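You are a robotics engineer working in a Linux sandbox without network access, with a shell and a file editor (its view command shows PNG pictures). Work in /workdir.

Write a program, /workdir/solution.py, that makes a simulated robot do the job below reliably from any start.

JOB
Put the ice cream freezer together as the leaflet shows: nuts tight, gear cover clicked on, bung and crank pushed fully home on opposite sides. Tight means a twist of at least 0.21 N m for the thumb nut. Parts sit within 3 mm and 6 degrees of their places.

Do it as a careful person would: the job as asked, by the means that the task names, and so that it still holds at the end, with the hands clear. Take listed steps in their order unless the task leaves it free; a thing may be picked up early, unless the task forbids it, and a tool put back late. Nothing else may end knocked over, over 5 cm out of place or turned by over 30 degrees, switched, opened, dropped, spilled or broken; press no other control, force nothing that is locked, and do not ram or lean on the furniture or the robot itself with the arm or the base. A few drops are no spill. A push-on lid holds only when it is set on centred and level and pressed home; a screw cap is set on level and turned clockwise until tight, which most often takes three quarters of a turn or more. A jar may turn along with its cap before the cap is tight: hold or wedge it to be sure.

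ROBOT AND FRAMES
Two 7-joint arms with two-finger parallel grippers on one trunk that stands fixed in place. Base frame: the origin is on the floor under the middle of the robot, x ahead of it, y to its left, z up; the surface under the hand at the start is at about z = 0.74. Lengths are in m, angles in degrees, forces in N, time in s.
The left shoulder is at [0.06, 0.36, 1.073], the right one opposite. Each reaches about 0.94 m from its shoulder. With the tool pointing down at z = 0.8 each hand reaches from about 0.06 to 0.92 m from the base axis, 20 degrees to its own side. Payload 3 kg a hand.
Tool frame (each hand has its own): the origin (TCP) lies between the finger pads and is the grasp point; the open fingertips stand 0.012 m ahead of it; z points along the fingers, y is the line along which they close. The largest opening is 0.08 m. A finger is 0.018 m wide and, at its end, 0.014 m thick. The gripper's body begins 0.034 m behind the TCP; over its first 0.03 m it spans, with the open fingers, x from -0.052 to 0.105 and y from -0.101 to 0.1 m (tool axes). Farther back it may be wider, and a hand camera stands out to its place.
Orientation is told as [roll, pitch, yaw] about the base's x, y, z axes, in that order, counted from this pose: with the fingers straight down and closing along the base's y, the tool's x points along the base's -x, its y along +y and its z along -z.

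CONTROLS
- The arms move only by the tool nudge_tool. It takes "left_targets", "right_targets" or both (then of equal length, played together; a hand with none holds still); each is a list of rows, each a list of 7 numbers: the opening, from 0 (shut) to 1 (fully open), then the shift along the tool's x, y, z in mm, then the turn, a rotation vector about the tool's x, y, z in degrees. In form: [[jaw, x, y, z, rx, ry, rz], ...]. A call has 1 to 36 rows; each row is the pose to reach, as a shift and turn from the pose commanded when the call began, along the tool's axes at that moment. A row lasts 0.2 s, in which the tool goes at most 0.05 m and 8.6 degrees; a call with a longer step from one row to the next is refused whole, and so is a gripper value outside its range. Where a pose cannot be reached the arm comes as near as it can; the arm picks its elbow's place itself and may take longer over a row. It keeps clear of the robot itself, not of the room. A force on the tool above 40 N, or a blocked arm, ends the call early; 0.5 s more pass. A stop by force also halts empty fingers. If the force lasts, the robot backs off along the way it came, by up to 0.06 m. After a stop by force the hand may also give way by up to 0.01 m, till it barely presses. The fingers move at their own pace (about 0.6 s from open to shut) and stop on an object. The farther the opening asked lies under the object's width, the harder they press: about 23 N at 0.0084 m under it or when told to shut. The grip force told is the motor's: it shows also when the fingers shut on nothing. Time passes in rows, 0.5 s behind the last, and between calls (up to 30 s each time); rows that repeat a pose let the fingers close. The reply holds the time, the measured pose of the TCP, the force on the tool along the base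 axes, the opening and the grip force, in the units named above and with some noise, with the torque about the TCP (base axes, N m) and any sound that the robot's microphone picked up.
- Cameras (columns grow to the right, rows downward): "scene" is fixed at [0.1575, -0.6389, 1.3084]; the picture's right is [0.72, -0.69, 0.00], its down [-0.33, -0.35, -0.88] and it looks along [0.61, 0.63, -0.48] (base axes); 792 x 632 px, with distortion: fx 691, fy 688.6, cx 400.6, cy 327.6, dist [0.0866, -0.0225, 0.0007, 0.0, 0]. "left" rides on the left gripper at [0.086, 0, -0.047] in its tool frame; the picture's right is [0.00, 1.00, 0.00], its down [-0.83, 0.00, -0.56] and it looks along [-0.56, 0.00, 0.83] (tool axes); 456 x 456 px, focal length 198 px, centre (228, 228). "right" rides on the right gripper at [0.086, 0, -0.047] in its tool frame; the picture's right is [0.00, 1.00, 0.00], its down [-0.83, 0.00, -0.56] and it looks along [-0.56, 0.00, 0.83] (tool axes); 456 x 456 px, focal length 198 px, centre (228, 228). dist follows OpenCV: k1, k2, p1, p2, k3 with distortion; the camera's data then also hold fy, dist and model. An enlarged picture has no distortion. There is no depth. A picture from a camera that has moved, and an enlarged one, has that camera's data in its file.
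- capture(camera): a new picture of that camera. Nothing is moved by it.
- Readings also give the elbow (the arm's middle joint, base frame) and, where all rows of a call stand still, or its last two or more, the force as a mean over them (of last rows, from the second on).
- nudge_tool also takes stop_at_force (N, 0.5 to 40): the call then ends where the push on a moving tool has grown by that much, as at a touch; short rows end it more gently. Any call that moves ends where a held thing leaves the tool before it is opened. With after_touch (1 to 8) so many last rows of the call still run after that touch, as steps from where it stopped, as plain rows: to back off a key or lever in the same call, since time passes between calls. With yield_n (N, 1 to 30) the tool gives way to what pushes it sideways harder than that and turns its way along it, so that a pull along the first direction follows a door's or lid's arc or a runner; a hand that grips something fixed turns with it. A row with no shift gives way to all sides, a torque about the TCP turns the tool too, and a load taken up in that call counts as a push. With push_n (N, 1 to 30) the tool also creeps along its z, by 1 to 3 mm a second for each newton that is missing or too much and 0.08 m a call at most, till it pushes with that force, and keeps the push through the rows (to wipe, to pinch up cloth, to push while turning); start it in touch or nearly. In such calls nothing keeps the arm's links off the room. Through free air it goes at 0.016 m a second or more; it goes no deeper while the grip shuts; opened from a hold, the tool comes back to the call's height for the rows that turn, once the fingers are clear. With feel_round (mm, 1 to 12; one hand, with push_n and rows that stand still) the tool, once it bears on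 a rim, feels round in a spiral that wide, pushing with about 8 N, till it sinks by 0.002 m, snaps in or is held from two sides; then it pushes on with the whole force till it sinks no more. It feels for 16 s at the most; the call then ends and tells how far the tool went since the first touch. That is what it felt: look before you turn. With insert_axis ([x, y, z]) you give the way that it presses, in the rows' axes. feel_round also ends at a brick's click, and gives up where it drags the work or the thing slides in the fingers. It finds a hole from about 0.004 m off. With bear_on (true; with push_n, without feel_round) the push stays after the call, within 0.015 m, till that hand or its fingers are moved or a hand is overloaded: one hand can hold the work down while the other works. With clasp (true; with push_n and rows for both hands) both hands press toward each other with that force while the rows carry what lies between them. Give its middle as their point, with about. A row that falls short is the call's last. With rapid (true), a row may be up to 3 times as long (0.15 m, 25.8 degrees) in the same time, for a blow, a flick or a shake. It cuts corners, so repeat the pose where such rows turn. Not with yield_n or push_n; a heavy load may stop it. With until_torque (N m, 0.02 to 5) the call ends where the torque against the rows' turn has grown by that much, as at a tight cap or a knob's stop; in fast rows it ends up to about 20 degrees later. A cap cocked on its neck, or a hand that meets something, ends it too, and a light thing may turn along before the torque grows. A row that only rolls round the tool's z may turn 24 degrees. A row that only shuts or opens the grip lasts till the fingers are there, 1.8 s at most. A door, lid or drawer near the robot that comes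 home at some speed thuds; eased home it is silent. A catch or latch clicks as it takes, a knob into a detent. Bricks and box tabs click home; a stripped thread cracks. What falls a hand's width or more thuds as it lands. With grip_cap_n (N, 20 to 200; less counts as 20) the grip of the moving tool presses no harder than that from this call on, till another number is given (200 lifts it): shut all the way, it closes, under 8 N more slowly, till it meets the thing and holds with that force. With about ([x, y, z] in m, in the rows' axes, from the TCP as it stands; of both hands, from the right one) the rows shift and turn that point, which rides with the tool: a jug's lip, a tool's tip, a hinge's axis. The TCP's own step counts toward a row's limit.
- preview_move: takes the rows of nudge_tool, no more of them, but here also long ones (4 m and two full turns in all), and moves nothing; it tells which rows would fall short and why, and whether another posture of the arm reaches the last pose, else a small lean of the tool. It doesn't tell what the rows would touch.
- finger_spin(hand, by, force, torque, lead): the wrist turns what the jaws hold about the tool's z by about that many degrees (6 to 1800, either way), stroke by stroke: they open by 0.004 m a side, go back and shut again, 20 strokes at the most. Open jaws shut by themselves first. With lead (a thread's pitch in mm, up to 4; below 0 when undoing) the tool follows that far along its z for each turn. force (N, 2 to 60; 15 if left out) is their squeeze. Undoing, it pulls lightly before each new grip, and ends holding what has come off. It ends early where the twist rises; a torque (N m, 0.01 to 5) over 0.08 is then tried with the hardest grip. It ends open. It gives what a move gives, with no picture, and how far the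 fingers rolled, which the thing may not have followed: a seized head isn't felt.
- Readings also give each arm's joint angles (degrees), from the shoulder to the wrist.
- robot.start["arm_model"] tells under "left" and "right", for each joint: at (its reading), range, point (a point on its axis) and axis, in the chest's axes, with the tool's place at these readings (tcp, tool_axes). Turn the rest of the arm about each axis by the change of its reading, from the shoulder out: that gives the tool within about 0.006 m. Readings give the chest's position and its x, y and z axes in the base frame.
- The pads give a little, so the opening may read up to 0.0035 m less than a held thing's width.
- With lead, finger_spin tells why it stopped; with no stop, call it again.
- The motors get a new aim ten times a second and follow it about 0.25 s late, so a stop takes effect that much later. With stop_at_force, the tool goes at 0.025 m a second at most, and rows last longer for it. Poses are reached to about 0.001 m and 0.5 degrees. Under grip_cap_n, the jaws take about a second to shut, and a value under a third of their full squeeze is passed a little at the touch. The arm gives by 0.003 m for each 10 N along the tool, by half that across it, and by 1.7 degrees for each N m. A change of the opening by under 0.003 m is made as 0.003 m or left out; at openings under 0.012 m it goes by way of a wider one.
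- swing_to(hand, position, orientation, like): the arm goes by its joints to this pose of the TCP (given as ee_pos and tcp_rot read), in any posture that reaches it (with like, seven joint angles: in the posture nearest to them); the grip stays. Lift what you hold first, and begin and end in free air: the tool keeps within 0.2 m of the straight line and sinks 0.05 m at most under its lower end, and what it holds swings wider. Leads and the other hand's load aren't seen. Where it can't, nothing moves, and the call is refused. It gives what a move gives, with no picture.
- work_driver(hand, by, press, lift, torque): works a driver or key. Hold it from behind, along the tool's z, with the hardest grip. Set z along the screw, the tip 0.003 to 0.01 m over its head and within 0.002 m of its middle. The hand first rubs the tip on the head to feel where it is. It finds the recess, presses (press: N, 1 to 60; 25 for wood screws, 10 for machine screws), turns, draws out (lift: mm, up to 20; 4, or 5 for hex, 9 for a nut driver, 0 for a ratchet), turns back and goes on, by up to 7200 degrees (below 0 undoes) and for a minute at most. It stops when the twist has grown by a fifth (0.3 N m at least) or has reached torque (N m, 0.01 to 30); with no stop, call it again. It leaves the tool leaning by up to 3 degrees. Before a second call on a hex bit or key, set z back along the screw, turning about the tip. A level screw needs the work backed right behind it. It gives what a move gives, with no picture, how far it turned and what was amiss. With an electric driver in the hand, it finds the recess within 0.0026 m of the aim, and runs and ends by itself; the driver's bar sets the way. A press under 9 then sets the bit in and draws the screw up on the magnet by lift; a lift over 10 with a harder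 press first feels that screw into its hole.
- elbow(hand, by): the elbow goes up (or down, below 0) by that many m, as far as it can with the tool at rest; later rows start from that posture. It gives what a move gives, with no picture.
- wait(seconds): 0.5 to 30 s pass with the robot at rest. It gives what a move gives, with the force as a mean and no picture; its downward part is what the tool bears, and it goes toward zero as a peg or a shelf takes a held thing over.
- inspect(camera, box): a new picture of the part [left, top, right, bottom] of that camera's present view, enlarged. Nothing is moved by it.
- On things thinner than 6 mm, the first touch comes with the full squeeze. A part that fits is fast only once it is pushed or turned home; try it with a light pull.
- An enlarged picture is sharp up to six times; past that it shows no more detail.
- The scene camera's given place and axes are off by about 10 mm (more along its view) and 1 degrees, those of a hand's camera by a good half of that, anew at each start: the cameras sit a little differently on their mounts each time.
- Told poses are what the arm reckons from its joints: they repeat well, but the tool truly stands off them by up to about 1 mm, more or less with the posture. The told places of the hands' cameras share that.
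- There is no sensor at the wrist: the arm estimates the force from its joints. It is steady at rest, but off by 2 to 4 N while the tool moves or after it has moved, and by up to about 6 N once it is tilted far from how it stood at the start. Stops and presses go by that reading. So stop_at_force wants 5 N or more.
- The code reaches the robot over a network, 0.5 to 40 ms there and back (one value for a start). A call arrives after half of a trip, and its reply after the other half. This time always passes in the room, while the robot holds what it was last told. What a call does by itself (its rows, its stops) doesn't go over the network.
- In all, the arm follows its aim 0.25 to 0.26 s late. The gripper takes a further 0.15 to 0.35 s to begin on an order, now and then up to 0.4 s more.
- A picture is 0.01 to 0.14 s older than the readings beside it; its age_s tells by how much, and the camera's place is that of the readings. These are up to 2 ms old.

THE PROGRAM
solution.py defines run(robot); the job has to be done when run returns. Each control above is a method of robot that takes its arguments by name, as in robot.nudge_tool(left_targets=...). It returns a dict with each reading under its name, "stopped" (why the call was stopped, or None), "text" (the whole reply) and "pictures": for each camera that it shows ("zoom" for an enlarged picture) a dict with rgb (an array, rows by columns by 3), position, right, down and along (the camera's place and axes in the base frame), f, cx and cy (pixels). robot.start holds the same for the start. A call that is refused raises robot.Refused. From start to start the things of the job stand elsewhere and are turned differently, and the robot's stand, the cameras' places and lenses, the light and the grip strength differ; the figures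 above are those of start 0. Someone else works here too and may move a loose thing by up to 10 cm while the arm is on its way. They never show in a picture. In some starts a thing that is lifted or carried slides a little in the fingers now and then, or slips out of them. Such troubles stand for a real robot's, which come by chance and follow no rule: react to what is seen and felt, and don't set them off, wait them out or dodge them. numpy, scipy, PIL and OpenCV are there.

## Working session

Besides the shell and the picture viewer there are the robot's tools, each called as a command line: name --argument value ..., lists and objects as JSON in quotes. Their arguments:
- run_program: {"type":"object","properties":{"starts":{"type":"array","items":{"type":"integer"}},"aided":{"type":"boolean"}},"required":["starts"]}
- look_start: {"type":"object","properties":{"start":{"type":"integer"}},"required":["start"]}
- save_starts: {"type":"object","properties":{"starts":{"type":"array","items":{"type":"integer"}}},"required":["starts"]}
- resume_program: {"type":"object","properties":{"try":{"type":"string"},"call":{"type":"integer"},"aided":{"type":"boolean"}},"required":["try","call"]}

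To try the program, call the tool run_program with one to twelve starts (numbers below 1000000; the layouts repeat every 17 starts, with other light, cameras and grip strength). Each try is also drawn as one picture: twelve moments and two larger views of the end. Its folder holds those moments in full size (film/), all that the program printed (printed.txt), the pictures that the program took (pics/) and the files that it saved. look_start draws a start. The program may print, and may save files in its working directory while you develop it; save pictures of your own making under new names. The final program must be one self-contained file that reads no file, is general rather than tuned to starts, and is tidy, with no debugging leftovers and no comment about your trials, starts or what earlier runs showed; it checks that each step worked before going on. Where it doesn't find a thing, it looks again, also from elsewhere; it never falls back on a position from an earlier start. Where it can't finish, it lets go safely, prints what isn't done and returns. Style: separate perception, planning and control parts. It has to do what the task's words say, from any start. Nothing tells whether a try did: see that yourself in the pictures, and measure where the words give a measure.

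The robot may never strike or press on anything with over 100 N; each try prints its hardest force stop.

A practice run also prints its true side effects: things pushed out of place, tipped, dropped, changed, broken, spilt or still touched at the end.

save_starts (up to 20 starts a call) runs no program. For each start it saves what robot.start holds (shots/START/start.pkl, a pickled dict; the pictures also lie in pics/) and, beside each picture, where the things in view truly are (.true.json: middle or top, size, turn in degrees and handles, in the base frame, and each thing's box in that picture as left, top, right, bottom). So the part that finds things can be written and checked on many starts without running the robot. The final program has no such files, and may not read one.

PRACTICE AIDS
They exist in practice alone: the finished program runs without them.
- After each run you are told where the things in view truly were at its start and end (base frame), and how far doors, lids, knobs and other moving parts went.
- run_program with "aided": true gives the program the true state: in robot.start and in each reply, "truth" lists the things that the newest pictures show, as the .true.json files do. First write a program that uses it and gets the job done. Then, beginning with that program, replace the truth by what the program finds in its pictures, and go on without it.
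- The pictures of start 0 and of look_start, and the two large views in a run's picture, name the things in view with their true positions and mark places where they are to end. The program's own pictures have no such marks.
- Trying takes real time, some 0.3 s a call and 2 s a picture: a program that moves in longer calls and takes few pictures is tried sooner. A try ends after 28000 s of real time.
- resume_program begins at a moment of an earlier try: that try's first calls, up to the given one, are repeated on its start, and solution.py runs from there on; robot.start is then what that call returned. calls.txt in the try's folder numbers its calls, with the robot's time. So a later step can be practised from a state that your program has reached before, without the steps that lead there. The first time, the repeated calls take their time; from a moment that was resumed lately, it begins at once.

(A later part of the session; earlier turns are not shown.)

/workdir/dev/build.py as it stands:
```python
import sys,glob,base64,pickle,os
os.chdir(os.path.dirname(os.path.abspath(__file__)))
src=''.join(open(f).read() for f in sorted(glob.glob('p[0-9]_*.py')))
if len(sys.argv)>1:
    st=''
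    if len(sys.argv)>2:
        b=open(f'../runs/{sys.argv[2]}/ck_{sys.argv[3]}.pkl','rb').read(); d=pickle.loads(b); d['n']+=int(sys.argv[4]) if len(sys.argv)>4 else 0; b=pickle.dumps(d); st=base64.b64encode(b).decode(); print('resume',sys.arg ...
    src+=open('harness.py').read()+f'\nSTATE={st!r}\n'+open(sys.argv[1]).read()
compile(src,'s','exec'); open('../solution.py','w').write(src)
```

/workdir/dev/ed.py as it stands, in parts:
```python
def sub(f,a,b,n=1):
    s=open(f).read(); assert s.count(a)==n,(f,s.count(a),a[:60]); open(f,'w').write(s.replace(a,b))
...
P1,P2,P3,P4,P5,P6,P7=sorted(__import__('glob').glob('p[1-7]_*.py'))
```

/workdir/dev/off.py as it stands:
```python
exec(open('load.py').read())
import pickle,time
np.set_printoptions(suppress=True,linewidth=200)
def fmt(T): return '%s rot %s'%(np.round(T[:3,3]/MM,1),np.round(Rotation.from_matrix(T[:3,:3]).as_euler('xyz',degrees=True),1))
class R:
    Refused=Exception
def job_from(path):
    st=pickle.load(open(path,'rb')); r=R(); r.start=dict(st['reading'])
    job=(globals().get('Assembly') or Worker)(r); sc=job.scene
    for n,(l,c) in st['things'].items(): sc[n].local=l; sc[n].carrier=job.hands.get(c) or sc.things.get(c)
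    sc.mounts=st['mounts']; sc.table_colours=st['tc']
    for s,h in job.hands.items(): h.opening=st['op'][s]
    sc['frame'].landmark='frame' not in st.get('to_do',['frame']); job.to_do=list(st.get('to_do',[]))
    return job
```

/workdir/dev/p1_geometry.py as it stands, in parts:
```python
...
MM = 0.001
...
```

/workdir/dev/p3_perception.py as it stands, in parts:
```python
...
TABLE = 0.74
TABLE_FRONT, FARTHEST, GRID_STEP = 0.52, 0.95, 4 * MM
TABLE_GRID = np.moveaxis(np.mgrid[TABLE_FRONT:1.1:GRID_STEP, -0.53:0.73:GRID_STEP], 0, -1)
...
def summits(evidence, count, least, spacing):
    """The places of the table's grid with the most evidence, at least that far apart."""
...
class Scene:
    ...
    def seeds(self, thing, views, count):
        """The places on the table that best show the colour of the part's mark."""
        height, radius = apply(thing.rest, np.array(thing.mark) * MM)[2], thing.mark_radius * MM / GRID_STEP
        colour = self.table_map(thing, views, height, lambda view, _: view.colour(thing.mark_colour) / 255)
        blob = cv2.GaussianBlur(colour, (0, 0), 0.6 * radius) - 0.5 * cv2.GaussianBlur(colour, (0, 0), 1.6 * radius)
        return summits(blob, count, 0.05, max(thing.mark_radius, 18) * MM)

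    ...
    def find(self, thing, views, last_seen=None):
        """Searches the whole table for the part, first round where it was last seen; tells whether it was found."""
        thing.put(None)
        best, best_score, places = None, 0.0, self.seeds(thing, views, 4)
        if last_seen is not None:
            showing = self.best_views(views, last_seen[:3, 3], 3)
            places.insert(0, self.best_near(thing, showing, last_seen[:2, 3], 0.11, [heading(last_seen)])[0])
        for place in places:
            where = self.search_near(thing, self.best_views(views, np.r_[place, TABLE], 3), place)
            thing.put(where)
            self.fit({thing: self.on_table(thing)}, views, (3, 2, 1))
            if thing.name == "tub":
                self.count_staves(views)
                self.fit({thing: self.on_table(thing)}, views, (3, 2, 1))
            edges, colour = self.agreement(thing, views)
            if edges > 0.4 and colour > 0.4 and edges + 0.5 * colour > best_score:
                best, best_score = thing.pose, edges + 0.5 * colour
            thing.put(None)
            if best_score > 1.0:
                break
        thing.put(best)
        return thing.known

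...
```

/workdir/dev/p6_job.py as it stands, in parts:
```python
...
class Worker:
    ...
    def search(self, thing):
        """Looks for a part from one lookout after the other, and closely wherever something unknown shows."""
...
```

```bash
cd /workdir/dev; cat p4_planning.py
```

```text
# ----------------------------------------------------------------------------
# Planning: what an arm can reach, how far it stays from things, and its ways
# ----------------------------------------------------------------------------

SHOULDERS = {"left": np.array([0.06, 0.36, 1.073]), "right": np.array([0.06, -0.36, 1.073])}
UPPER_ARM, FOREARM, WRIST_OFFSET, HAND_LENGTH = 0.3266, 0.3928, 0.088, 0.207
ROLL_MIDDLE, ROLL_RANGE = -45.0, 164.0
DOWN = pose(axes=np.diag([-1.0, 1.0, -1.0]))
FULL_GAP = 0.08
TUB_FOOT = 0.065
HOVER, ABOVE_ALL = 0.07, 1.0
PASSING_PLAY = 0.014
MEETING_POINTS = [(x, y, 1.1) for x in (0.58, 0.66) for y in (-0.15, 0.24)]


def tool_pose(position, yaw=0.0, pitch=0.0, roll=0.0):
    return pose(position) @ turn(Z, yaw) @ turn(Y, pitch) @ turn(X, roll) @ DOWN


PARKED = {"left": tool_pose((0.42, 0.50, 1.12), -25, 5), "right": tool_pose((0.42, -0.50, 1.12), 25, 5)}


def aimed_at(point, distance, yaw, pitch=0.0):
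    """The tool pose from which the hand's camera looks at the point."""
    axes = tool_pose((0, 0, 0), yaw, pitch)
    return moved(axes, point - apply(axes @ CAMERA, distance * Z))


@dataclass
class Posture:
    """The arm behind a tool pose, with its elbow up. Each link is two ends and a radius."""

    links: list
    slack: float
    swivel: float
    bend: float
    roll: float

    @classmethod
    def of(cls, side, tool):
        shoulder, axis = SHOULDERS[side], tool[:3, 2]
        flange = tool[:3, 3] - HAND_LENGTH * axis
        forearm = unit(unit(flange - shoulder) - 0.3 * Z)
        for _ in range(4):
            across = unit(forearm - (forearm @ axis) * axis)
            wrist = flange - WRIST_OFFSET * across
            span, way = np.linalg.norm(wrist - shoulder), unit(wrist - shoulder)
            ahead = min((UPPER_ARM ** 2 - FOREARM ** 2 + span ** 2) / (2 * span), UPPER_ARM)
            up = unit(Z - way[2] * way)
            elbow = shoulder + ahead * way + np.sqrt(max(UPPER_ARM ** 2 - ahead ** 2, 0)) * up
            link = unit(wrist - elbow)
            forearm = unit(link - 0.215 * unit(up - (up @ link) * link))
        sideways = np.cross(way, up)
        swivel = np.degrees(np.arctan2(axis @ sideways, axis @ np.cross(forearm, sideways)))
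        bend = np.degrees(np.arccos(np.clip(forearm @ axis, -1, 1)))
        mirror = -1 if side == "left" else 1
        roll = mirror * np.degrees(np.arctan2(across @ tool[:3, 1], -across @ tool[:3, 0]))
        inward = mirror * np.cross(across, axis)
        links = [(flange, wrist, 0.06), (wrist, wrist - FOREARM * forearm, 0.065),
                 (wrist + 0.08 * inward, wrist - 0.3 * forearm + 0.06 * inward, 0.07)]
        return cls(links, UPPER_ARM + FOREARM - span, swivel, bend, wrap(roll - ROLL_MIDDLE))

    def possible(self, margin=1.0):
        return (self.slack > 2 * MM + 6 * MM * margin and abs(self.roll) < ROLL_RANGE - 10 * margin
                and self.bend > 6 + 10 * margin and abs(self.swivel) < 130 - 15 * margin)

    @property
    def strain(self):
        return ramp(-self.slack, -0.04, 0) ** 2 + ramp(abs(self.roll), 110, ROLL_RANGE) ** 2 + ramp(-self.bend, -35, -10) ** 2


def distance_to_link(points, a, b):
    share = np.clip((points - a) @ (b - a) / ((b - a) @ (b - a)), 0, 1)
    return np.linalg.norm(points - a - share[:, None] * (b - a), axis=1)


class Surroundings:
    """Everything that one hand has to keep clear of, as points, and the tool poses that led to trouble."""

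    FAR = 0.04

    def __init__(self, solids, shunned=()):
        self.clouds, self.shunned = [], shunned
        for shape, where in solids:
            centre, radius = shape.ball()
            self.clouds.append((apply(where, shape.skin(6 * MM)[0]), apply(where, centre), radius))

    def near(self, centre, radius):
        clouds = [points for points, middle, size in self.clouds if np.linalg.norm(middle - centre) < size + radius + self.FAR]
        points = np.vstack(clouds + [np.empty((0, 3))])
        return points[np.linalg.norm(points - centre, axis=1) < radius + self.FAR]

    def room_for(self, shape, where):
        centre, radius = shape.ball()
        points = self.near(apply(where, centre), radius)
        return float(np.min(shape.distance(apply(inverse(where), points)), initial=self.FAR))

    def room_for_arm(self, side, tool, gap):
        hand, arm = hand_shape(round(gap, 3)), Posture.of(side, tool)
        body = apply(tool, np.vstack(hand.hulls()[6:]))
        room = min(self.room_for(hand, tool), body[:, 2].min() - TABLE)
        for a, b, radius in arm.links:
            points = self.near((a + b) / 2, np.linalg.norm(b - a) / 2 + radius)
            room = min(room, np.min(distance_to_link(points, a, b), initial=min(a[2], b[2]) - TABLE) - radius)
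        return room


def spin_between(start, goal):
    """How much of the turn from one pose to the other goes about the vertical."""
    _, _, z, w = Rotation.from_matrix(goal[:3, :3] @ start[:3, :3].T).as_quat()
    return wrap(2 * np.degrees(np.arctan2(z, w)))


def way_out(tool):
    """The way in which the open hand leaves a part: straight up, or backwards if the hand lies rather flat."""
    return Z if lean(tool @ DOWN) < 43 else -tool[:3, 2]


def upright(tool):
    return tool_pose(tool[:3, 3], spin_between(DOWN, tool))


def sweep(start, goal, step, angle, laps=0):
    """Poses from start to goal: along a line, turning about the vertical and leaning over evenly."""
    spin = spin_between(start, goal) + 360 * laps
    tip = rotation_of(turn(Z, -spin) @ pose(axes=goal[:3, :3] @ start[:3, :3].T))
    way = goal[:3, 3] - start[:3, 3]
    count = max(1, int(np.ceil(max(np.linalg.norm(way) / step, np.hypot(spin, np.linalg.norm(tip)) / angle))))
    return [pose(start[:3, 3] + share * way) @ turn(Z, share * spin) @ turn(tip, share) @ pose(axes=start[:3, :3])
            for share in np.arange(1, count + 1) / count]


def way_between(side, start, goal, step=0.015, angle=4.0):
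    """The sweep that turns the way round that the wrist allows."""
    def winding(laps):
        rolls = [Posture.of(side, tool).roll for tool in [start] + sweep(start, goal, 0.1, 30, laps)]
        return abs(np.unwrap(rolls, period=360)).max() + abs(laps)

    return sweep(start, goal, step, angle, min((0, 1, -1), key=winding))


def lifted(side, tool, height):
    """The tool raised to at least that height, and drawn in as far as the arm needs."""
    tool = moved(tool, max(height - tool[2, 3], 0) * Z)
    inward = unit((SHOULDERS[side] - tool[:3, 3]) * (1, 1, 0))
    return moved(tool, inward * max(15 * MM - Posture.of(side, tool).slack, 0) * 1.2)


def route_corners(side, start, goal):
    """Ways worth trying, the simplest first: straight, lifted, and lifted with the hand upright.

    A hand that is to lie flat above the parts, or lay so, turns over up there.
    """
    low, high = sorted((start, goal), key=lambda tool: tool[2, 3])
    turns_over = high[2, 3] > ABOVE_ALL and lean(high @ DOWN) > 43
    if not turns_over:
        yield [start, goal]
    for height in np.arange(high[2, 3] if turns_over else low[2, 3] + 0.04, 1.27, 0.04):
        first, last = lifted(side, start, height), lifted(side, goal, height)
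        yield [start, first, last, goal]
        if max(lean(start @ DOWN), lean(goal @ DOWN)) > 12:
            yield [start, first, lifted(side, upright(first), height), lifted(side, upright(last), height), last, goal]


def split_at_descent(start, poses):
    """The poses before the tool begins to sink among the parts, and those from there on."""
    heights = np.array([tool[2, 3] for tool in [start] + poses])
    sinking = np.flatnonzero((heights[1:] < ABOVE_ALL) & (np.diff(heights) < -2 * MM))
    count = sinking[0] if len(sinking) else len(poses)
    return poses[:count], poses[count:]


class Router:
    """Finds a clear way for a hand and its load."""

    def __init__(self, side, start, goal, gap, load, surroundings):
        self.side, self.start, self.goal = side, start, goal
        self.gap, self.load, self.surroundings = gap, load, surroundings
        self.ends = [(tool[:3, 3], self.room(tool)) for tool in (start, goal)]
        self.least_bend = min([22.0] + [Posture.of(side, tool).bend - 4 for tool in (start, goal)])

    def room(self, tool):
        free = self.surroundings.room_for_arm(self.side, tool, self.gap)
        return min(free, self.surroundings.room_for(self.load.shape, tool @ self.load.local)) if self.load else free

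    def legs(self, corners):
        return [way_between(self.side, a, b) for a, b in zip(corners, corners[1:]) if not np.allclose(a, b, atol=1e-4)]

    def margin(self, tool):
        """The share of the wanted room that is left at this pose."""
        arm = Posture.of(self.side, tool)
        if not arm.possible(0) or arm.bend < self.least_bend:
            return 0.0
        wanted = min([15 * MM] + [free - 0.3 * abs(free) + 0.05 * np.linalg.norm(tool[:3, 3] - end) for end, free in self.ends])
        return min(1 + (self.room(tool) - wanted) / (abs(wanted) + MM), 1.0)

    def best(self, ways):
        """The first of the ways with all the wanted room, else the one with the most."""
        best, best_margin = None, 0.3
        for corners in ways:
            least = 1.0
            for tool in itertools.chain(*self.legs(corners)):
                if (least := min(least, self.margin(tool))) <= best_margin:
                    break
            else:
                best, best_margin = corners, least
                if least == 1.0:
                    break
        return best

    def step_aside(self, tool):
        """A pose near the tool from which the way up is clear."""
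        asides = [moved(tool, reach * turn(Z, angle)[:3, 0] + 0.02 * Z) for reach in (0.03, 0.07) for angle in range(0, 360, 45)]
        way = self.best([tool, aside, lifted(self.side, aside, ABOVE_ALL)] for aside in [tool] + asides)
        return way[1] if way else tool

    def ways(self):
        yield from route_corners(self.side, self.start, self.goal)
        for corners in route_corners(self.side, self.step_aside(self.start), self.step_aside(self.goal)):
            yield [self.start, *corners, self.goal]
        first, last = (lifted(self.side, tool, ABOVE_ALL + 0.05) for tool in (self.start, self.goal))
        yield [self.start, first, PARKED[self.side], last, self.goal]

    def plan(self):
        """The poses along the way; None if there is no way."""
        corners = self.best(self.ways())
        return corners and [tool for leg in self.legs(corners) for tool in leg[:-1:2] + leg[-1:]]


@dataclass
class Grasp:
    """A tool pose in a part's frame, the part's width there and the opening to come with.

    A makeshift grasp only serves to move the part on the table.
    """

    tool: np.ndarray
    width: float
    opening: float
    cost: float = 0.0
    makeshift: bool = False


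def usual_grasps(thing):
    def made(point, yaws, pitches, width, opening, cost=0.0, makeshift=False):
        return [Grasp(inverse(thing.rest) @ tool_pose(np.array(point) * MM, yaw, pitch), width * MM, opening * MM,
                      cost + abs(pitch - pitches[0]) / 20, makeshift) for yaw in yaws for pitch in pitches]

    def round_about(grasps, angles):
        return [replace(grasp, tool=turn(Z, angle) @ grasp.tool) for angle in angles for grasp in grasps]

    anyway, square_on, both_ways = range(0, 360, 15), range(0, 360, 90), (0, 180)
    if thing.kind == "tub":
        return (round_about(made((0, 84, 150), both_ways, (0,), 12, 44), np.arange(16) * 22.5)
                + round_about(made((104, 0, 179), both_ways, (0,), 28, 48, 1), (0, 90, -90)))
    if thing.kind == "can":
        return round_about(made((0, 45.2, 134), both_ways, (0, -12, -24, -34), 4, 20), anyway)
    if thing.kind == "dasher":
        return made((0, 0, 187), square_on, (0, -10, -18, -25, -32, -40), 6.9, 30)
    if thing.kind == "lid":
        return made((0, 0, 31), anyway, (0, -15, 15, -25), 30, 50)
    if thing.kind == "frame":
        return [grasp for x in (47, 60, 76) for grasp in made((x, 0, 20), both_ways, (0, -15, 15), 22, 40, (x - 47) / 8)]
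    if thing.kind == "nut":
        return made((0, 0, 13.5), anyway, (0,), 27, 48) + made((0, 0, 16), anyway, (20, -20, 32), 27, 48, 2, True)
    if thing.kind == "gear":
        return made((0, 0, 23), square_on, (0, -15, 15, -25, 25), 19.2, 36)
    if thing.kind == "cover":
        return made((0, 0, 42), anyway, (0, -12, -24, -32), 24, 46)
    if thing.kind == "bung":
        return made((-13, 0, 16.5), (180,), (40, 34), 20, 40) + made((-9, 0, 15), both_ways, (0, 20, -20, 35), 20, 40, 2, True)
    return made((8, 0, 15), (180,), (0, -10, -20), 24, 42) + made((9, 0, 17), (0,), (10, 20, 0, 30), 24, 42, 1)


def pinches(thing):
    """Where the jaws can shut on the part: poses with y across it, each with the part's width there and an opening."""
    def made(point, width, opening, turns):
        return [(turned @ pose(np.array(point) * MM), width * MM, opening * MM) for turned in turns]

    anyway = [turn(Z, angle) for angle in range(0, 360, 15)]
    round_peg = [shift(z=10 * MM) @ turn(X, angle) for angle in (0, 90)]
    return {
        "bung": made((-9, 0, 0), 20, 36, round_peg) + made((13, 0, 0), 12, 28, round_peg),
        "can": made((0, 45.2, 131), 4, 22, anyway),
        "dasher": made((0, 0, 132), 9, 26, anyway[:12]) + made((0, 0, 148), 9, 26, anyway[:12]),
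        "lid": made((0, 49, 3), 5, 20, anyway) + made((0, 0, 23), 30, 46, anyway[:12]),
        "frame": made((78, 0, 12), 22, 38, anyway[:1]) + made((95, 0, 12), 22, 38, anyway[:1]),
        "nut": made((0, 0, 9), 27, 42, anyway[:12]),
        "gear": made((0, 0, 2), 57, 72, anyway[:12]) + made((0, 0, 17), 19.2, 34, anyway[:12:6]),
        "cover": made((0, 0, 9), 74, 80, anyway[:12]) + made((0, 0, 36), 24, 40, anyway[:12]),
        "crank": made((48, -72, 0), 24, 40, [turn(X, 90)]) + made((10, 0, 0), 24, 40, [turn(X, 90)]),
    }[thing.kind]


def stays_off(shape, tool, gap):
    """Whether the hand, at this pose in the part's frame, touches the part with its pads at most."""
    return hand_shape(round(max(gap + 4 * MM, 12 * MM), 3)).distance(apply(inverse(tool), shape.skin(6 * MM)[0])).min() > MM


def lowest(tool, gap):
    """How far the hand stays above the table."""
    return apply(tool, np.vstack(hand_shape(round(gap, 3)).hulls()))[:, 2].min() - TABLE


def grasps_at(thing, where):
    """All the grasps that the part allows when it lies like that."""
    found = []
    for pinch, width, opening in pinches(thing):
        if abs((where @ pinch)[2, 1]) > 0.18:
            continue
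        for pitch, flip in itertools.product(range(0, 360, 15), (0, 180)):
            for depth in (0, 4, 8):
                tool = pinch @ turn(Y, pitch) @ turn(Z, flip) @ shift(z=-depth * MM)
                if lowest(where @ tool, opening) < 1.2 * MM:
                    continue
                ways = where[:3, :3].T @ way_out(where @ tool), -tool[:3, 2]
                if stays_off(thing.shape, tool, width) and all(
                        stays_off(thing.shape, moved(tool, distance * way), opening) for way in ways for distance in (0.012, 0.03)):
                    cost = depth / 8 + lean(where @ tool @ DOWN) / 60 + 5 * abs((where @ pinch)[2, 1]) + 10 * max(width - 0.05, 0)
                    found.append(Grasp(tool, width, opening, cost, True))
                    break
    return found


def grasps_for(thing):
    return grasps_at(thing, thing.pose) if thing.tumbled else usual_grasps(thing)


def tool_cost(side, tools, gap, surroundings):
    """How awkward these tool poses are; infinite if one is out of reach or lacks room."""
    arms = [Posture.of(side, tool) for tool in tools]
    if not all(arm.possible() for arm in arms) or lowest(tools[0], gap) < 0:
        return np.inf
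    room = min(surroundings.room_for_arm(side, tool, gap) for tool in tools)
    if room < 3 * MM:
        return np.inf
    farthest = max(apply(tool, np.vstack(hand_shape(FULL_GAP).hulls()))[:, 0].max() for tool in tools)
    troubles = sum(distance < 0.09 and angle < 25 for distance, angle in (apart(tools[0], tool) for tool in surroundings.shunned))
    return 2 * max(arm.strain for arm in arms) + 2 * ramp(-room, -0.02, 0) ** 2 + 50 * max(farthest - 0.93, 0) + 2 * troubles


@dataclass
class Choice:
    """A hand and a grasp that bring a part to a goal, and the tool poses on its first and last stretch.

    Where the other hand has to pick the part up, the giver's goal is where the hands meet.
    """

    side: str
    grasp: Grasp
    goal: np.ndarray
    cost: float
    tools: list
    giver: object = None

    def blocked_by(self, shape, where):
        surroundings = Surroundings([(shape, where)])
        room = min(surroundings.room_for_arm(self.side, tool, self.grasp.opening) for tool in self.tools)
        return room < 0.012 or bool(self.giver and self.giver.blocked_by(shape, where))


def stretch(tool, approach=None):
    """Poses on the hand's way to this one: with a load along the approach, without one along its way out."""
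    approach = HOVER * way_out(tool) if approach is None else approach
    return [moved(tool, share * approach) for share in (0, 1, 0.5)]


class GraspPlanner:
    """Chooses among a part's grasps in given surroundings."""

    def __init__(self, grasps, surroundings, sides=SIDES):
        self.grasps, self.surroundings, self.sides, self.costs = grasps, surroundings, sides, {}

    def cost(self, side, tools, gap):
        key = side, *np.round(np.r_[tools[0][:3].ravel(), tools[1][:3, 3], gap], 3)
        if key not in self.costs:
            self.costs[key] = tool_cost(side, tools, gap, self.surroundings)
        return self.costs[key]

    def choose(self, start, goals, approach=0.04 * Z):
        """The best way to bring the part from the start (None: anywhere) to one of the goals; None if there is none."""
        best, least = None, np.inf
        for side, grasp in itertools.product(self.sides, self.grasps if goals else []):
            tool = (goals[0] if start is None else start) @ grasp.tool
            base, first = grasp.cost + 3 * abs(tool[1, 3] - SHOULDERS[side][1]), []
            if base < least and start is not None:
                base += self.cost(side, first := stretch(tool), grasp.opening)
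            for goal in goals if base < least else []:
                last = stretch(goal @ grasp.tool, approach)
                total = base + apart(tool, last[0])[1] / 300
                if total < least and (total := total + self.cost(side, last, grasp.width + 0.012)) < least:
                    best, least = Choice(side, grasp, goal, total, first + last), total
        return best

    def access(self, where):
        """The best way to take the part where it is."""
        return self.choose(where, [where])


def other_side(side):
    return SIDES[1 - SIDES.index(side)]


def hands_fit(giving, taking):
    """Whether two hands can hold a part at once, and come and go along their axes."""
    for still, moving in ((giving, taking), (taking, giving)):
        holder = Surroundings([(hand_shape(round(still.width, 3)), still.tool)])
        for gap, back in itertools.product((moving.width, min(moving.width + PASSING_PLAY, FULL_GAP)), (0, 0.015, 0.04)):
            if holder.room_for(hand_shape(round(gap, 3)), moving.tool @ shift(z=-back)) < 4 * MM:
                return False
    return True


def easily_reached(side, tool):
    """Whether the hand gets there straight from its parking place, with the wrist neither stretched nor folded."""
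    arms = (Posture.of(side, on_way) for on_way in way_between(side, PARKED[side], tool, 0.04, 8))
    return all(arm.possible() and 28 < arm.bend < 135 for arm in arms)


def meeting_for(pick, taking, surroundings):
    """The best pose in which to hold the part out to the other hand; None if there is none."""
    grasps, options = {pick.side: pick.grasp, other_side(pick.side): taking}, []
    for yaw, pitch, roll in itertools.product(range(0, 360, 15), (15, 30, 45, 60, 75, 90), range(0, 360, 15)):
        turned = tool_pose((0, 0, 0), yaw, pitch) @ turn(Z, roll) @ inverse(pick.grasp.tool)
        left, right = ((turned @ grasps[side].tool)[:3, 2] for side in SIDES)
        if right[1] - left[1] < 0.8 or max(left[2], right[2]) > 0.1:
            continue
        for point in MEETING_POINTS:
            arms = [Posture.of(side, pose(point) @ turned @ grasps[side].tool) for side in SIDES]
            if all(arm.possible(1.2) for arm in arms):
                cost = sum(arm.strain + (arm.swivel / 90) ** 2 + ((arm.bend - 75) / 60) ** 2 for arm in arms)
                options.append((cost, pose(point) @ turned))
    for _, where in sorted(options, key=lambda option: option[0]):
        ways = {side: stretch(where @ grasp.tool, -HOVER * (where @ grasp.tool)[:3, 2]) for side, grasp in grasps.items()}
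        if all(tool_cost(side, tools, FULL_GAP, surroundings) < 1.5 and easily_reached(side, tools[0]) and easily_reached(side, tools[1])
               for side, tools in ways.items()):
            return where
    return None


def plan_handover(where, giving, taking, surroundings, finish):
    """Picks the part up with one of the first grasps and takes it over with one of the second; None if that fails.

    Finish chooses, with a planner for the taking hand, where the part goes from there.
    """
    picks = [GraspPlanner([grasp], surroundings, [side]).access(where) for grasp in giving for side in SIDES]
    pairs = [(pick.cost + grasp.cost + pick.grasp.tool[:3, 2] @ grasp.tool[:3, 2], pick, grasp)
             for pick in filter(None, picks) for grasp in taking]
    fitting = ((pick, grasp) for _, pick, grasp in sorted(pairs, key=lambda pair: pair[0])[:3000] if hands_fit(pick.grasp, grasp))
    for pick, grasp in itertools.islice(fitting, 30):
        meeting = meeting_for(pick, grasp, surroundings)
        if meeting is not None and (choice := finish(GraspPlanner([grasp], surroundings, [other_side(pick.side)]))):
            return replace(choice, giver=replace(pick, goal=meeting))
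    return None


def free_places(thing, taken):
    """Places for the part on the table, within easy reach and away from the taken points; the nearest first."""
    grid = np.mgrid[0.55:0.8:0.02, -0.46:0.64:0.02].reshape(2, -1).T
    size = np.linalg.norm((thing.outline - thing.spot)[:, :2], axis=1).max()
    room = cKDTree(taken[:, :2]).query(grid)[0] - size
    usable = (room > 0.015) & (grid[:, 0] - size > TABLE_FRONT + 0.02)
    merit = np.linalg.norm(grid - thing.spot[:2], axis=1) - 3 * np.minimum(room, 0.05)
    return [grid[i] for i in np.argsort(merit) if usable[i]]


def drag_twist(start, goal, hold):
    """The twist on a grip that drags the tub from start to goal, as a lever of its friction."""
    spin, way = np.radians(spin_between(start, goal)), goal[:3, 3] - start[:3, 3]
    levers = [np.cross(where[:3, :3] @ hold[:3, 3], way)[2] for where in [start] + sweep(start, goal, 0.04, 20)]
    return np.abs(TUB_FOOT ** 2 * spin - np.array(levers)).max() / np.hypot(np.linalg.norm(way), TUB_FOOT * spin)
```

```bash
cd /workdir/dev; cat t12.py | head -60; cat ed.py; cat harness.py | head -150
```

```text
exec(open('off.py').read())
import json
from PIL import Image
def survey_views(run):
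    d=f'../runs/{run}/'; job=job_from(glob.glob(d+'ck_bung_20.pkl')[0]); sc=job.scene; views=[]
    for f in sorted(glob.glob(d+'pics/0[0-2]*_left.json')+glob.glob(d+'pics/0[0-2]*_right.json'))[2:8]:
        side=f.split('_')[-1][:-5]; p=json.load(open(f)); p['rgb']=np.array(Image.open(f[:-4]+'png').convert('RGB'))
        tool=pose(p['position'],np.c_[p['right'],p['down'],p['along']])@inverse(CAMERA)
        views.append(sc.view(p,Stance(side,{side:tool,other_side(side):PARKED[other_side(side)]},{s:.08 for s in SIDES})))
    return sc,views
if __name__=='__main__':
    sc,views=survey_views('042_start63'); b=sc['bung']; b.put(None)
    for n in('first nut','second nut'): sc[n].put(None)
    print(np.round(np.array(sc.seeds(b,views,10))/MM).tolist())
    from mont import mont
    mont([Image.fromarray(v.rgb) for v in views]+[Image.fromarray(v.colour('wood')).convert('RGB') for v in views],'/tmp/a.png',6,300)
def sub(f,a,b,n=1):
    s=open(f).read(); assert s.count(a)==n,(f,s.count(a),a[:60]); open(f,'w').write(s.replace(a,b))
def between(f,a,b,new):
    s=open(f).read(); assert s.count(a)==1,(f,s.count(a),a); i=s.index(a); j=s.index(b,i+len(a)) if b else len(s); open(f,'w').write(s[:i]+new+s[j:])
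P1,P2,P3,P4,P5,P6,P7=sorted(__import__('glob').glob('p[1-7]_*.py'))


# ---- development harness (not part of the final program) ----
import pickle, time, base64, traceback, re
class Tap:
    def __init__(s, robot, n0): s.r=robot; s.n=n0; s.start=robot.start; s.Refused=robot.Refused; s.truth={}; s.log=open('log.txt','w'); s.clock=0
    def __getattr__(s, name):
        def f(**k):
            t=time.time()
            try: r=getattr(s.r,name)(**k)
            finally: s.n+=1
            s.clock=r.get('clock',s.clock)
            for x in r.get('truth') or []: s.truth[x['name']+(str(sum('nut' in y['name'] and y['centre'][1]>x['centre'][1] for y in r['truth'])) if 'nut' in x['name'] else '')]=x
            if name not in('inspect','capture','preview_move'):
                h=k.get('hand') or ('left' if 'left_targets' in k else 'right'); rows=k.get(h+'_targets',[])
                rest=' | '.join(l for l in r['text'].split('\n') if l and not l.startswith(('left_','right_','chest','clock','left joints allow','right joints allow','stopped')))
                print(s.n,name,h,len(rows),np.round(rows[-1],1).tolist() if rows else '',{a:b for a,b in k.items() if 'targets' not in a},'->',r[h+'_ee_pos'],r[h+'_tcp_rot'],'F',r[h+'_contact_force'],'J',np.round(r[h+'_joint angles'][:3]).astype(int).tolist(),'gap',r[h+'_finger_gap'],round(r[h+'_grip_force']),'t',s.clock,(r['stopped'] or '').replace('; the commanded pose is now the measured one','').replace('the force on the tool changed by as much as was asked','FORCE'),rest,(lambda o:('OTHER',r[o+'_ee_pos'],r[o+'_contact_force']) if np.linalg.norm(r[o+'_contact_force'])>6 else '')('left' if h=='right' else 'right'),'%.1fs'%(time.time()-t),file=s.log,flush=True)
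            return r
        return f
JOB=None; SHOTS=[]
def say(*a): print('##',f'[{JOB.rig.robot.n}]',*a,file=JOB.rig.robot.log,flush=True)
def state_of(job):
    sc=job.scene; nm=lambda c: getattr(c,'side',None) or getattr(c,'name',None)
    return dict(things={n:(t.local,nm(t.carrier)) for n,t in sc.things.items()},mounts=sc.mounts,tc=sc.table_colours,op={s:h.opening for s,h in job.hands.items()},held={s:h.held_width for s,h in job.hands.items()},
        n=job.rig.robot.n,reading={k:v for k,v in job.rig.reading.items() if k not in('pictures',)},to_do=job.to_do,seen={t.name:p for t,p in job.last_seen.items()},picked={t.name:(p,nm(c)) for t,(p,c) in job.picked_from.items()},bracing=nm(job.bracing))
def checkpoint(name):
    pickle.dump(state_of(JOB),open(f'ck_{name}.pkl','wb')); say('checkpoint',name)
def restore(job,st):
    sc=job.scene; by=lambda c: job.hands.get(c) or sc.things.get(c)
    for n,(l,c) in st['things'].items(): sc[n].local=l; sc[n].carrier=by(c)
    sc.mounts=st['mounts']; sc.table_colours=st['tc']
    for s,h in job.hands.items(): h.opening=st['op'][s]; h.held_width=st.get('held',{}).get(s,0)
    sc['frame'].landmark='frame' not in st['to_do']; job.to_do=list(st.get('to_do',job.to_do)); job.last_seen={sc[n]:p if p.ndim==2 else pose(p) for n,p in st.get('seen',{}).items()}; job.picked_from={sc[n]:(p,by(c)) for n,(p,c) in st.get('picked',{}).items()}; job.bracing=by(st.get('bracing'))
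    if 'left_ee_pos' not in job.rig.reading: job.rig.reading=st['reading']
def fmt(T): return 'None' if T is None else '%s rot %s'%(np.round(T[:3,3]/MM,1),np.round(Rotation.from_matrix(T[:3,:3]).as_euler('xyz',degrees=True),1))
def overlay(sc,view,things,k=1):
    im=cv2.resize(view.rgb,None,fx=k,fy=k,interpolation=cv2.INTER_CUBIC).copy()
    for t in things:
        if not t.known: continue
        w=sc.pose_in(view,t); P=sc.edge_points(view,t,w)[0]
        for u in sc.project(view,apply(w,P)): cv2.circle(im,tuple(int(x) for x in ((u+.5)*k-.5)*16),14*k,(255,0,255),-1,cv2.LINE_AA,4)
    return im
NV=[0]
def dump(views,things,tag):
    for v in views:
        NV[0]+=1; im=overlay(JOB.scene,v,things); cv2.putText(im,f'{NV[0]} {tag}',(3,14),0,.5,(255,255,0),1)
        cv2.imwrite(f'v{NV[0]:03d}.jpg',im[...,::-1],[1,90])
_vi=View.__init__
def _init(s,p,st): _vi(s,p,st); s.picture=p
View.__init__=_init
def wrap_method(cls,name,before=None,after=None):
    raw=cls.__dict__[name]; static=isinstance(raw,staticmethod); f=raw.__func__ if static else raw
    def g(*a,**k):
        if before: before(*a,**k)
        r=f(*a,**k)
        if after: after(r,*a,**k)
        return r
    setattr(cls,name,staticmethod(g) if static else g)
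LAST=[None]
wrap_method(Scene,'agreement',after=lambda r,*a:LAST.__setitem__(0,r))
def _shown(r,s,thing,views):
    print('#  agree',thing.name,np.round(LAST[0],2),'' if r else 'NO',getattr(thing.carrier,'side',None) or getattr(thing.carrier,'name',''),fmt(thing.local),'v%d'%(NV[0]+1),file=JOB.rig.robot.log,flush=True); dump(views[-3:],[thing],thing.name)
wrap_method(Scene,'shows',after=_shown)
def _found(r,s,thing,views,*a):
    say('find',thing.name,len(views),fmt(thing.local),np.round(s.agreement(thing,views),2) if r else '')
    if JOB.last_seen: dump(views[-2:],[thing],'find '+thing.name)
wrap_method(Scene,'find',after=_found)
def truth(*names):
    for k,t in JOB.rig.robot.truth.items():
        if any(n in k for n in names): say('TRUTH',k,t['centre'],t['yaw'],t['tilt'],t['foot_top_z'])
def _trouble(s,*a):
    Exception.__init__(s,*a); say('TROUBLE',*a,[f'{f.name}' for f in traceback.extract_stack()[:-1] if f.name not in('g','<module>','run','experiment','build','persist')][-5:]); print(JOB.rig.robot.n,JOB.to_do[:1],*a)
Trouble.__init__=_trouble
wrap_method(Assembly,'fit',before=lambda s,t:(checkpoint(t.name.replace(' ','')+'_%d'%s.rig.robot.n)),after=lambda r,s,t:(say('DONE',t.name,fmt(t.local),'short %.1f'%(s.short(t)/MM),'clicks',s.rig.clicks),truth('tub',t.kind)))
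wrap_method(Worker,'recover',before=lambda s:checkpoint('recover_%d'%s.rig.robot.n))
wrap_method(Worker,'grip',before=lambda s,h,t,g:say('grip',t.name,h.side,fmt(t.pose@g.tool)))
wrap_method(Worker,'set_down',before=lambda s,h,w,c=None:say('set_down',s.load_of(h).name,fmt(w)))
wrap_method(Worker,'let_go',before=lambda s,h,o,c=None,*a,**k:c and say('release',s.load_of(h).name,fmt(inverse(s.seat_of(s.load_of(h)))@s.load_of(h).pose)))
wrap_method(Hand,'stir',before=lambda h,w,r:say('FEEL',JOB.load_of(h).name,fmt(inverse(JOB.seat_of(JOB.load_of(h)))@JOB.load_of(h).pose)))
wrap_method(Assembly,'holds_fast',after=lambda r,h:say('holds_fast',r))
def _ident(r,s,thing,views,place):
    say('identify',thing.name,np.round(place/MM),fmt(thing.local),'tumbled' if r and thing.tumbled else '')
    keep(f'id_{JOB.rig.robot.n}',views,thing=thing.name,place=place)
def keep(name,views,**k):
    pickle.dump(dict(state=state_of(JOB),views=[({a:b for a,b in v.picture.items()},v.stance.side,v.stance.tools,v.stance.gaps,id(v.stance)) for v in views],**k),open(f'views_{name}.pkl','wb'))
wrap_method(Scene,'identify',after=_ident)
wrap_method(Scene,'suspects',after=lambda r,s,t,v,near:(say('suspects',t.name,np.round(np.array(r)/MM).tolist(),'near',np.round(near/MM)),keep(f'su_{JOB.rig.robot.n}',v,thing=t.name,near=near)))
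wrap_method(Worker,'take_over',before=lambda s,g,t,c:say('take_over',t.name,g.side,'A',fmt(c.giver.goal@c.giver.grasp.tool@DOWN),'B',fmt(c.giver.goal@c.grasp.tool@DOWN)))
def run(robot):
    global JOB
    np.set_printoptions(suppress=True,linewidth=200)
    st=pickle.loads(base64.b64decode(STATE)) if STATE else None
    JOB=Assembly(Tap(robot,st['n'] if st else 0)); t=time.time()
    if st:
        restore(JOB,st); d=[np.linalg.norm(np.subtract(JOB.rig.reading[h+'_ee_pos'],st['reading'][h+'_ee_pos'])) for h in SIDES]
        say('replay off by',np.round(np.array(d)/MM,1))
        if max(d)>.006 and not globals().get('LOOSE'): print('DIVERGED'); return
    try: experiment(JOB); print('ALL DONE')
    except Exception as e: print('STOP',JOB.rig.robot.n,repr(e),[f'{f.name}:{f.lineno}' for f in traceback.extract_tb(e.__traceback__)][2:]); say(traceback.format_exc())
    finally:
        if not JOB.to_do or st is None: JOB.withdraw()
    say('real s',round(time.time()-t))
def go_on(j,tries=8):
    while j.to_do:
        j.rig.clicks=0; j.persist(j.fit,j.scene[j.to_do[0]],tries=tries); j.to_do.pop(0)
```

```bash
cd /workdir; ls runs | tail -20; cat dev/lg.sh; grep -h "^##" runs/042_start57/log.txt | head -60
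```

```text
035_start52
036_start52
037_start52
038_start51
039_start56
040_start56
041_start1
042_start57
042_start58
042_start59
042_start60
042_start61
042_start62
042_start63
042_start64
042_start65
042_start66
042_start67
042_start68
043_start59
#!/bin/bash
# lg.sh RUN from to : compact log
awk -v a=${2:-0} -v b=${3:-99999} '{ if ($1 ~ /^[0-9]+$/) n=$1; if (n>=a && n<=b) print }' ../runs/$1/log.txt | sed -e 's/nudge_tool //; s/, / /g; s/  */ /g; s/ [0-9.]*s$//; s/{} //; s/|* *hardest press.*//; s/; the commanded pose now lies on the row.s line as far along as the tool got//' | cut -c1-${4:-260}
## [20] find frame 6 [ 775.8 -116.2  740. ] rot [ -0.    0.  -90.2] [0.72 0.81]
## [20] find cover 6 [ 846.  -303.1  740. ] rot [ 0. -0. -0.] [0.75 0.82]
## [20] find crank 6 [ 574.2 -122.6  752. ] rot [ 90.    0.  -92.7] [0.84 0.73]
## [20] find block 6 [912.7 446.3 740. ] rot [-0.  -0.  62.5] [0.72 0.73]
## [20] find can 6 [818.1 299.  740. ] rot [-0.  0.  0.] [0.73 0.89]
## [20] find lid 6 [682.7 298.7 740. ] rot [-0. -0.  0.] [0.76 0.92]
## [20] find gear 6 [621.7 435.5 740. ] rot [ 0.   0.  82.2] [0.65 0.76]
## [20] find bung 6 [600.3 289.3 740. ] rot [  0.    0.  -98.3] [0.73 0.86]
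## [20] find first nut 6 [593.9   7.5 740. ] rot [ 0. -0. -0.] [0.88 0.82]
## [20] find second nut 6 [567.2 123.4 740. ] rot [ 0. -0.  0.] [0.89 0.81]
## [20] checkpoint bung_20
## [20] grip first nut right [593.7   7.2 753.5] rot [180.   0. 180.]
## [30] set_down first nut [ 710. -220.  740.] rot [ 0.  0. -0.]
## [37] grip second nut left [566.8 123.3 753.5] rot [180.   0. 135.]
## [48] set_down second nut [610. 220. 740.] rot [ 0.  0. -0.]
## [54] grip tub left [721.2 160.3 890. ] rot [180.    0.   32.4]
## [65] grip lid left [682.4 299.1 771. ] rot [180.  -0. 180.]
## [74] set_down lid [710. 380. 740.] rot [ 0.  0. -0.]
## [87] grip bung left [601.6 302.2 756.5] rot [-180.   -40.   -99.3]
## [107] release bung [-3.8  1.2 -0.1] rot [-0.   0.6  0.4]
## [124] DONE bung [-109.6    0.4   94.9] rot [-0.   0.6 -0.9] short -0.4 clicks 0
## [124] checkpoint can_124
## [124] grip tub right [754.3 -37.7 919.7] rot [-179.9   -0.1  -62.1]
## [137] grip can left [806.1 342.9 874. ] rot [-180.   -0. -165.]
## [155] release can [-0.1  0.4 -0.2] rot [  0.    0.  134.9]
## [161] DONE can [ 0.5  0.6 14.1] rot [  0.    0.  134.9] short 0.1 clicks 0
## [161] checkpoint dasher_161
## [161] grip dasher left [912.  446.4 927. ] rot [180.   25.  152.7]
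## [180] release dasher [-0.8  1.3  0. ] rot [  -0.4   -0.3 -179.9]
## [186] DONE dasher [-0.5  1.7 18.6] rot [  -0.4   -0.3 -179.2] short 0.6 clicks 0
## [186] checkpoint lid_186
## [186] grip lid left [709.7 379.7 771. ] rot [180.  -0. 180.]
## [204] release lid [0.2 0.1 4.3] rot [  0.1  -0.1 -45. ]
## [216] DONE lid [ -0.    1.2 146. ] rot [  0.1  -0.1 135.9] short -0.0 clicks 0
## [216] checkpoint frame_216
## [216] grip frame right [ 775.6 -163.1  760. ] rot [180.   -0.  -90.1]
## [238] release frame [-0.4 -0.7  0.5] rot [0.1 0.4 0.2]
## [244] DONE frame [  0.   -1.  178.2] rot [0.1 0.4 0.3] short 0.2 clicks 0
## [244] checkpoint firstnut_244
## [244] grip first nut right [ 710.6 -220.4  753.5] rot [180.   0. -45.]
## [264] release first nut [-0.4  0.6  6.3] rot [  0.1  -0.2 134.7]
## [315] holds_fast False
## [322] holds_fast True
## [328] DONE first nut [ -0.5 103.5 188. ] rot [  0.1  -0.2 134.7] short -0.0 clicks 0
## [328] checkpoint secondnut_328
## [328] grip second nut left [610.8 220.2 753.5] rot [-180.   -0.  120.]
## [349] release second nut [0.2 0.3 4.7] rot [ -0.   -0.4 149.8]
## [392] holds_fast False
## [407] holds_fast True
## [413] DONE second nut [  -0.7 -103.4  187. ] rot [ -0.   -0.4 149.8] short -1.0 clicks 0
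## [413] checkpoint gear_413
## [420] grip gear left [620.9 436.1 763. ] rot [-180.    -0.  -178.5]
## [437] release gear [-0.3  0.5  1. ] rot [-0.   0.   0.3]
## [443] DONE gear [ -0.   -1.8 188. ] rot [ -0.    0.  179.7] short 0.0 clicks 0
## [443] checkpoint cover_443
## [443] grip cover right [ 846.6 -303.1  782. ] rot [-180.   12. -150.]
## [460] release cover [-0.4  0.4  1.5] rot [ -0.2  -0.1 134.9]
## [472] DONE cover [ -0.4  -0.6 195.3] rot [ -0.2  -0.1 135.2] short 0.3 clicks 1
## [472] checkpoint crank_472
## [479] grip crank right [ 573.5 -131.7  755. ] rot [180.    0.  -92.6]
```

```bash
cd /workdir/dev; python3 - <<'E'
from ed import *
sub(P3,'TABLE_FRONT, FARTHEST, GRID_STEP = 0.52, 0.95, 4 * MM','TABLE_FRONT, FARTHEST, GRID_STEP = 0.52, 0.965, 4 * MM')
sub(P3,'''        return summits(blob, count, 0.05, max(thing.mark_radius, 18) * MM)''','''        return summits(blob * (TABLE_GRID[..., 0] < FARTHEST), count, 0.03, max(thing.mark_radius, 18) * MM)''')
sub(P3,'best, best_score, places = None, 0.0, self.seeds(thing, views, 4)','best, best_score, places = None, 0.76, self.seeds(thing, views, 6)')
E
python3 build.py; grep -h "^## \[20\] find" ../runs/042_start*/log.txt | awk '{print}' | python3 -c "
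import sys,re
import numpy as np
rows=[]
for l in sys.stdin:
    m=re.search(r'find (.*?) 6 (.*)',l)
    a=re.findall(r'\[([0-9. ]+)\]\s*$',l)
    if a:
        e,c=map(float,a[0].split()); rows.append((e+.5*c,m.group(1),e,c))
    else: print(l.strip())
rows.sort(); print(rows[:12])
"; export OMP_NUM_THREADS=1; python3 t12.py; sed -n 338,351p p3_perception.py
```

```text
## [20] find frame 6 None
[(0.72, 'bung', 0.48, 0.48), (0.8999999999999999, 'crank', 0.58, 0.64), (0.935, 'frame', 0.54, 0.79), (0.9500000000000001, 'bung', 0.55, 0.8), (0.965, 'bung', 0.62, 0.69), (0.975, 'gear', 0.62, 0.71), (1.0, 'cover', 0.61, 0.78), (1.025, 'gear', 0.64, 0.77), (1.025, 'second nut', 0.63, 0.79), (1.03, 'frame', 0.64, 0.78), (1.03, 'gear', 0.65, 0.76), (1.03, 'gear', 0.65, 0.76)]
[[644.0, 230.0], [908.0, 202.0], [644.0, 210.0], [644.0, 250.0], [964.0, -290.0], [888.0, 202.0], [624.0, -530.0], [596.0, 86.0], [956.0, 182.0], [620.0, 134.0]]
                if (local[:, 2] > 0.01).sum() > 2:
                    cv2.fillConvexPoly(free, cv2.convexHull(view.pixels(local[local[:, 2] > 0.01]).astype(np.int32)), 0)
        return free

    def table_map(self, thing, views, height, cue):
        """The mean of a cue from the pictures at each point of the table's grid, at that height."""
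        points = np.dstack([TABLE_GRID, np.full(TABLE_GRID.shape[:2], TABLE + height)])
        total = weight = 0.0
        for view in views:
            uv, free = self.project(view, points), self.uncovered(view, thing)
            usable = view.inside(uv) * free[view.lookup(uv)]
            total, weight = total + usable * cue(view, free)[view.lookup(uv)], weight + usable
        return total / (weight + 0.3)
```

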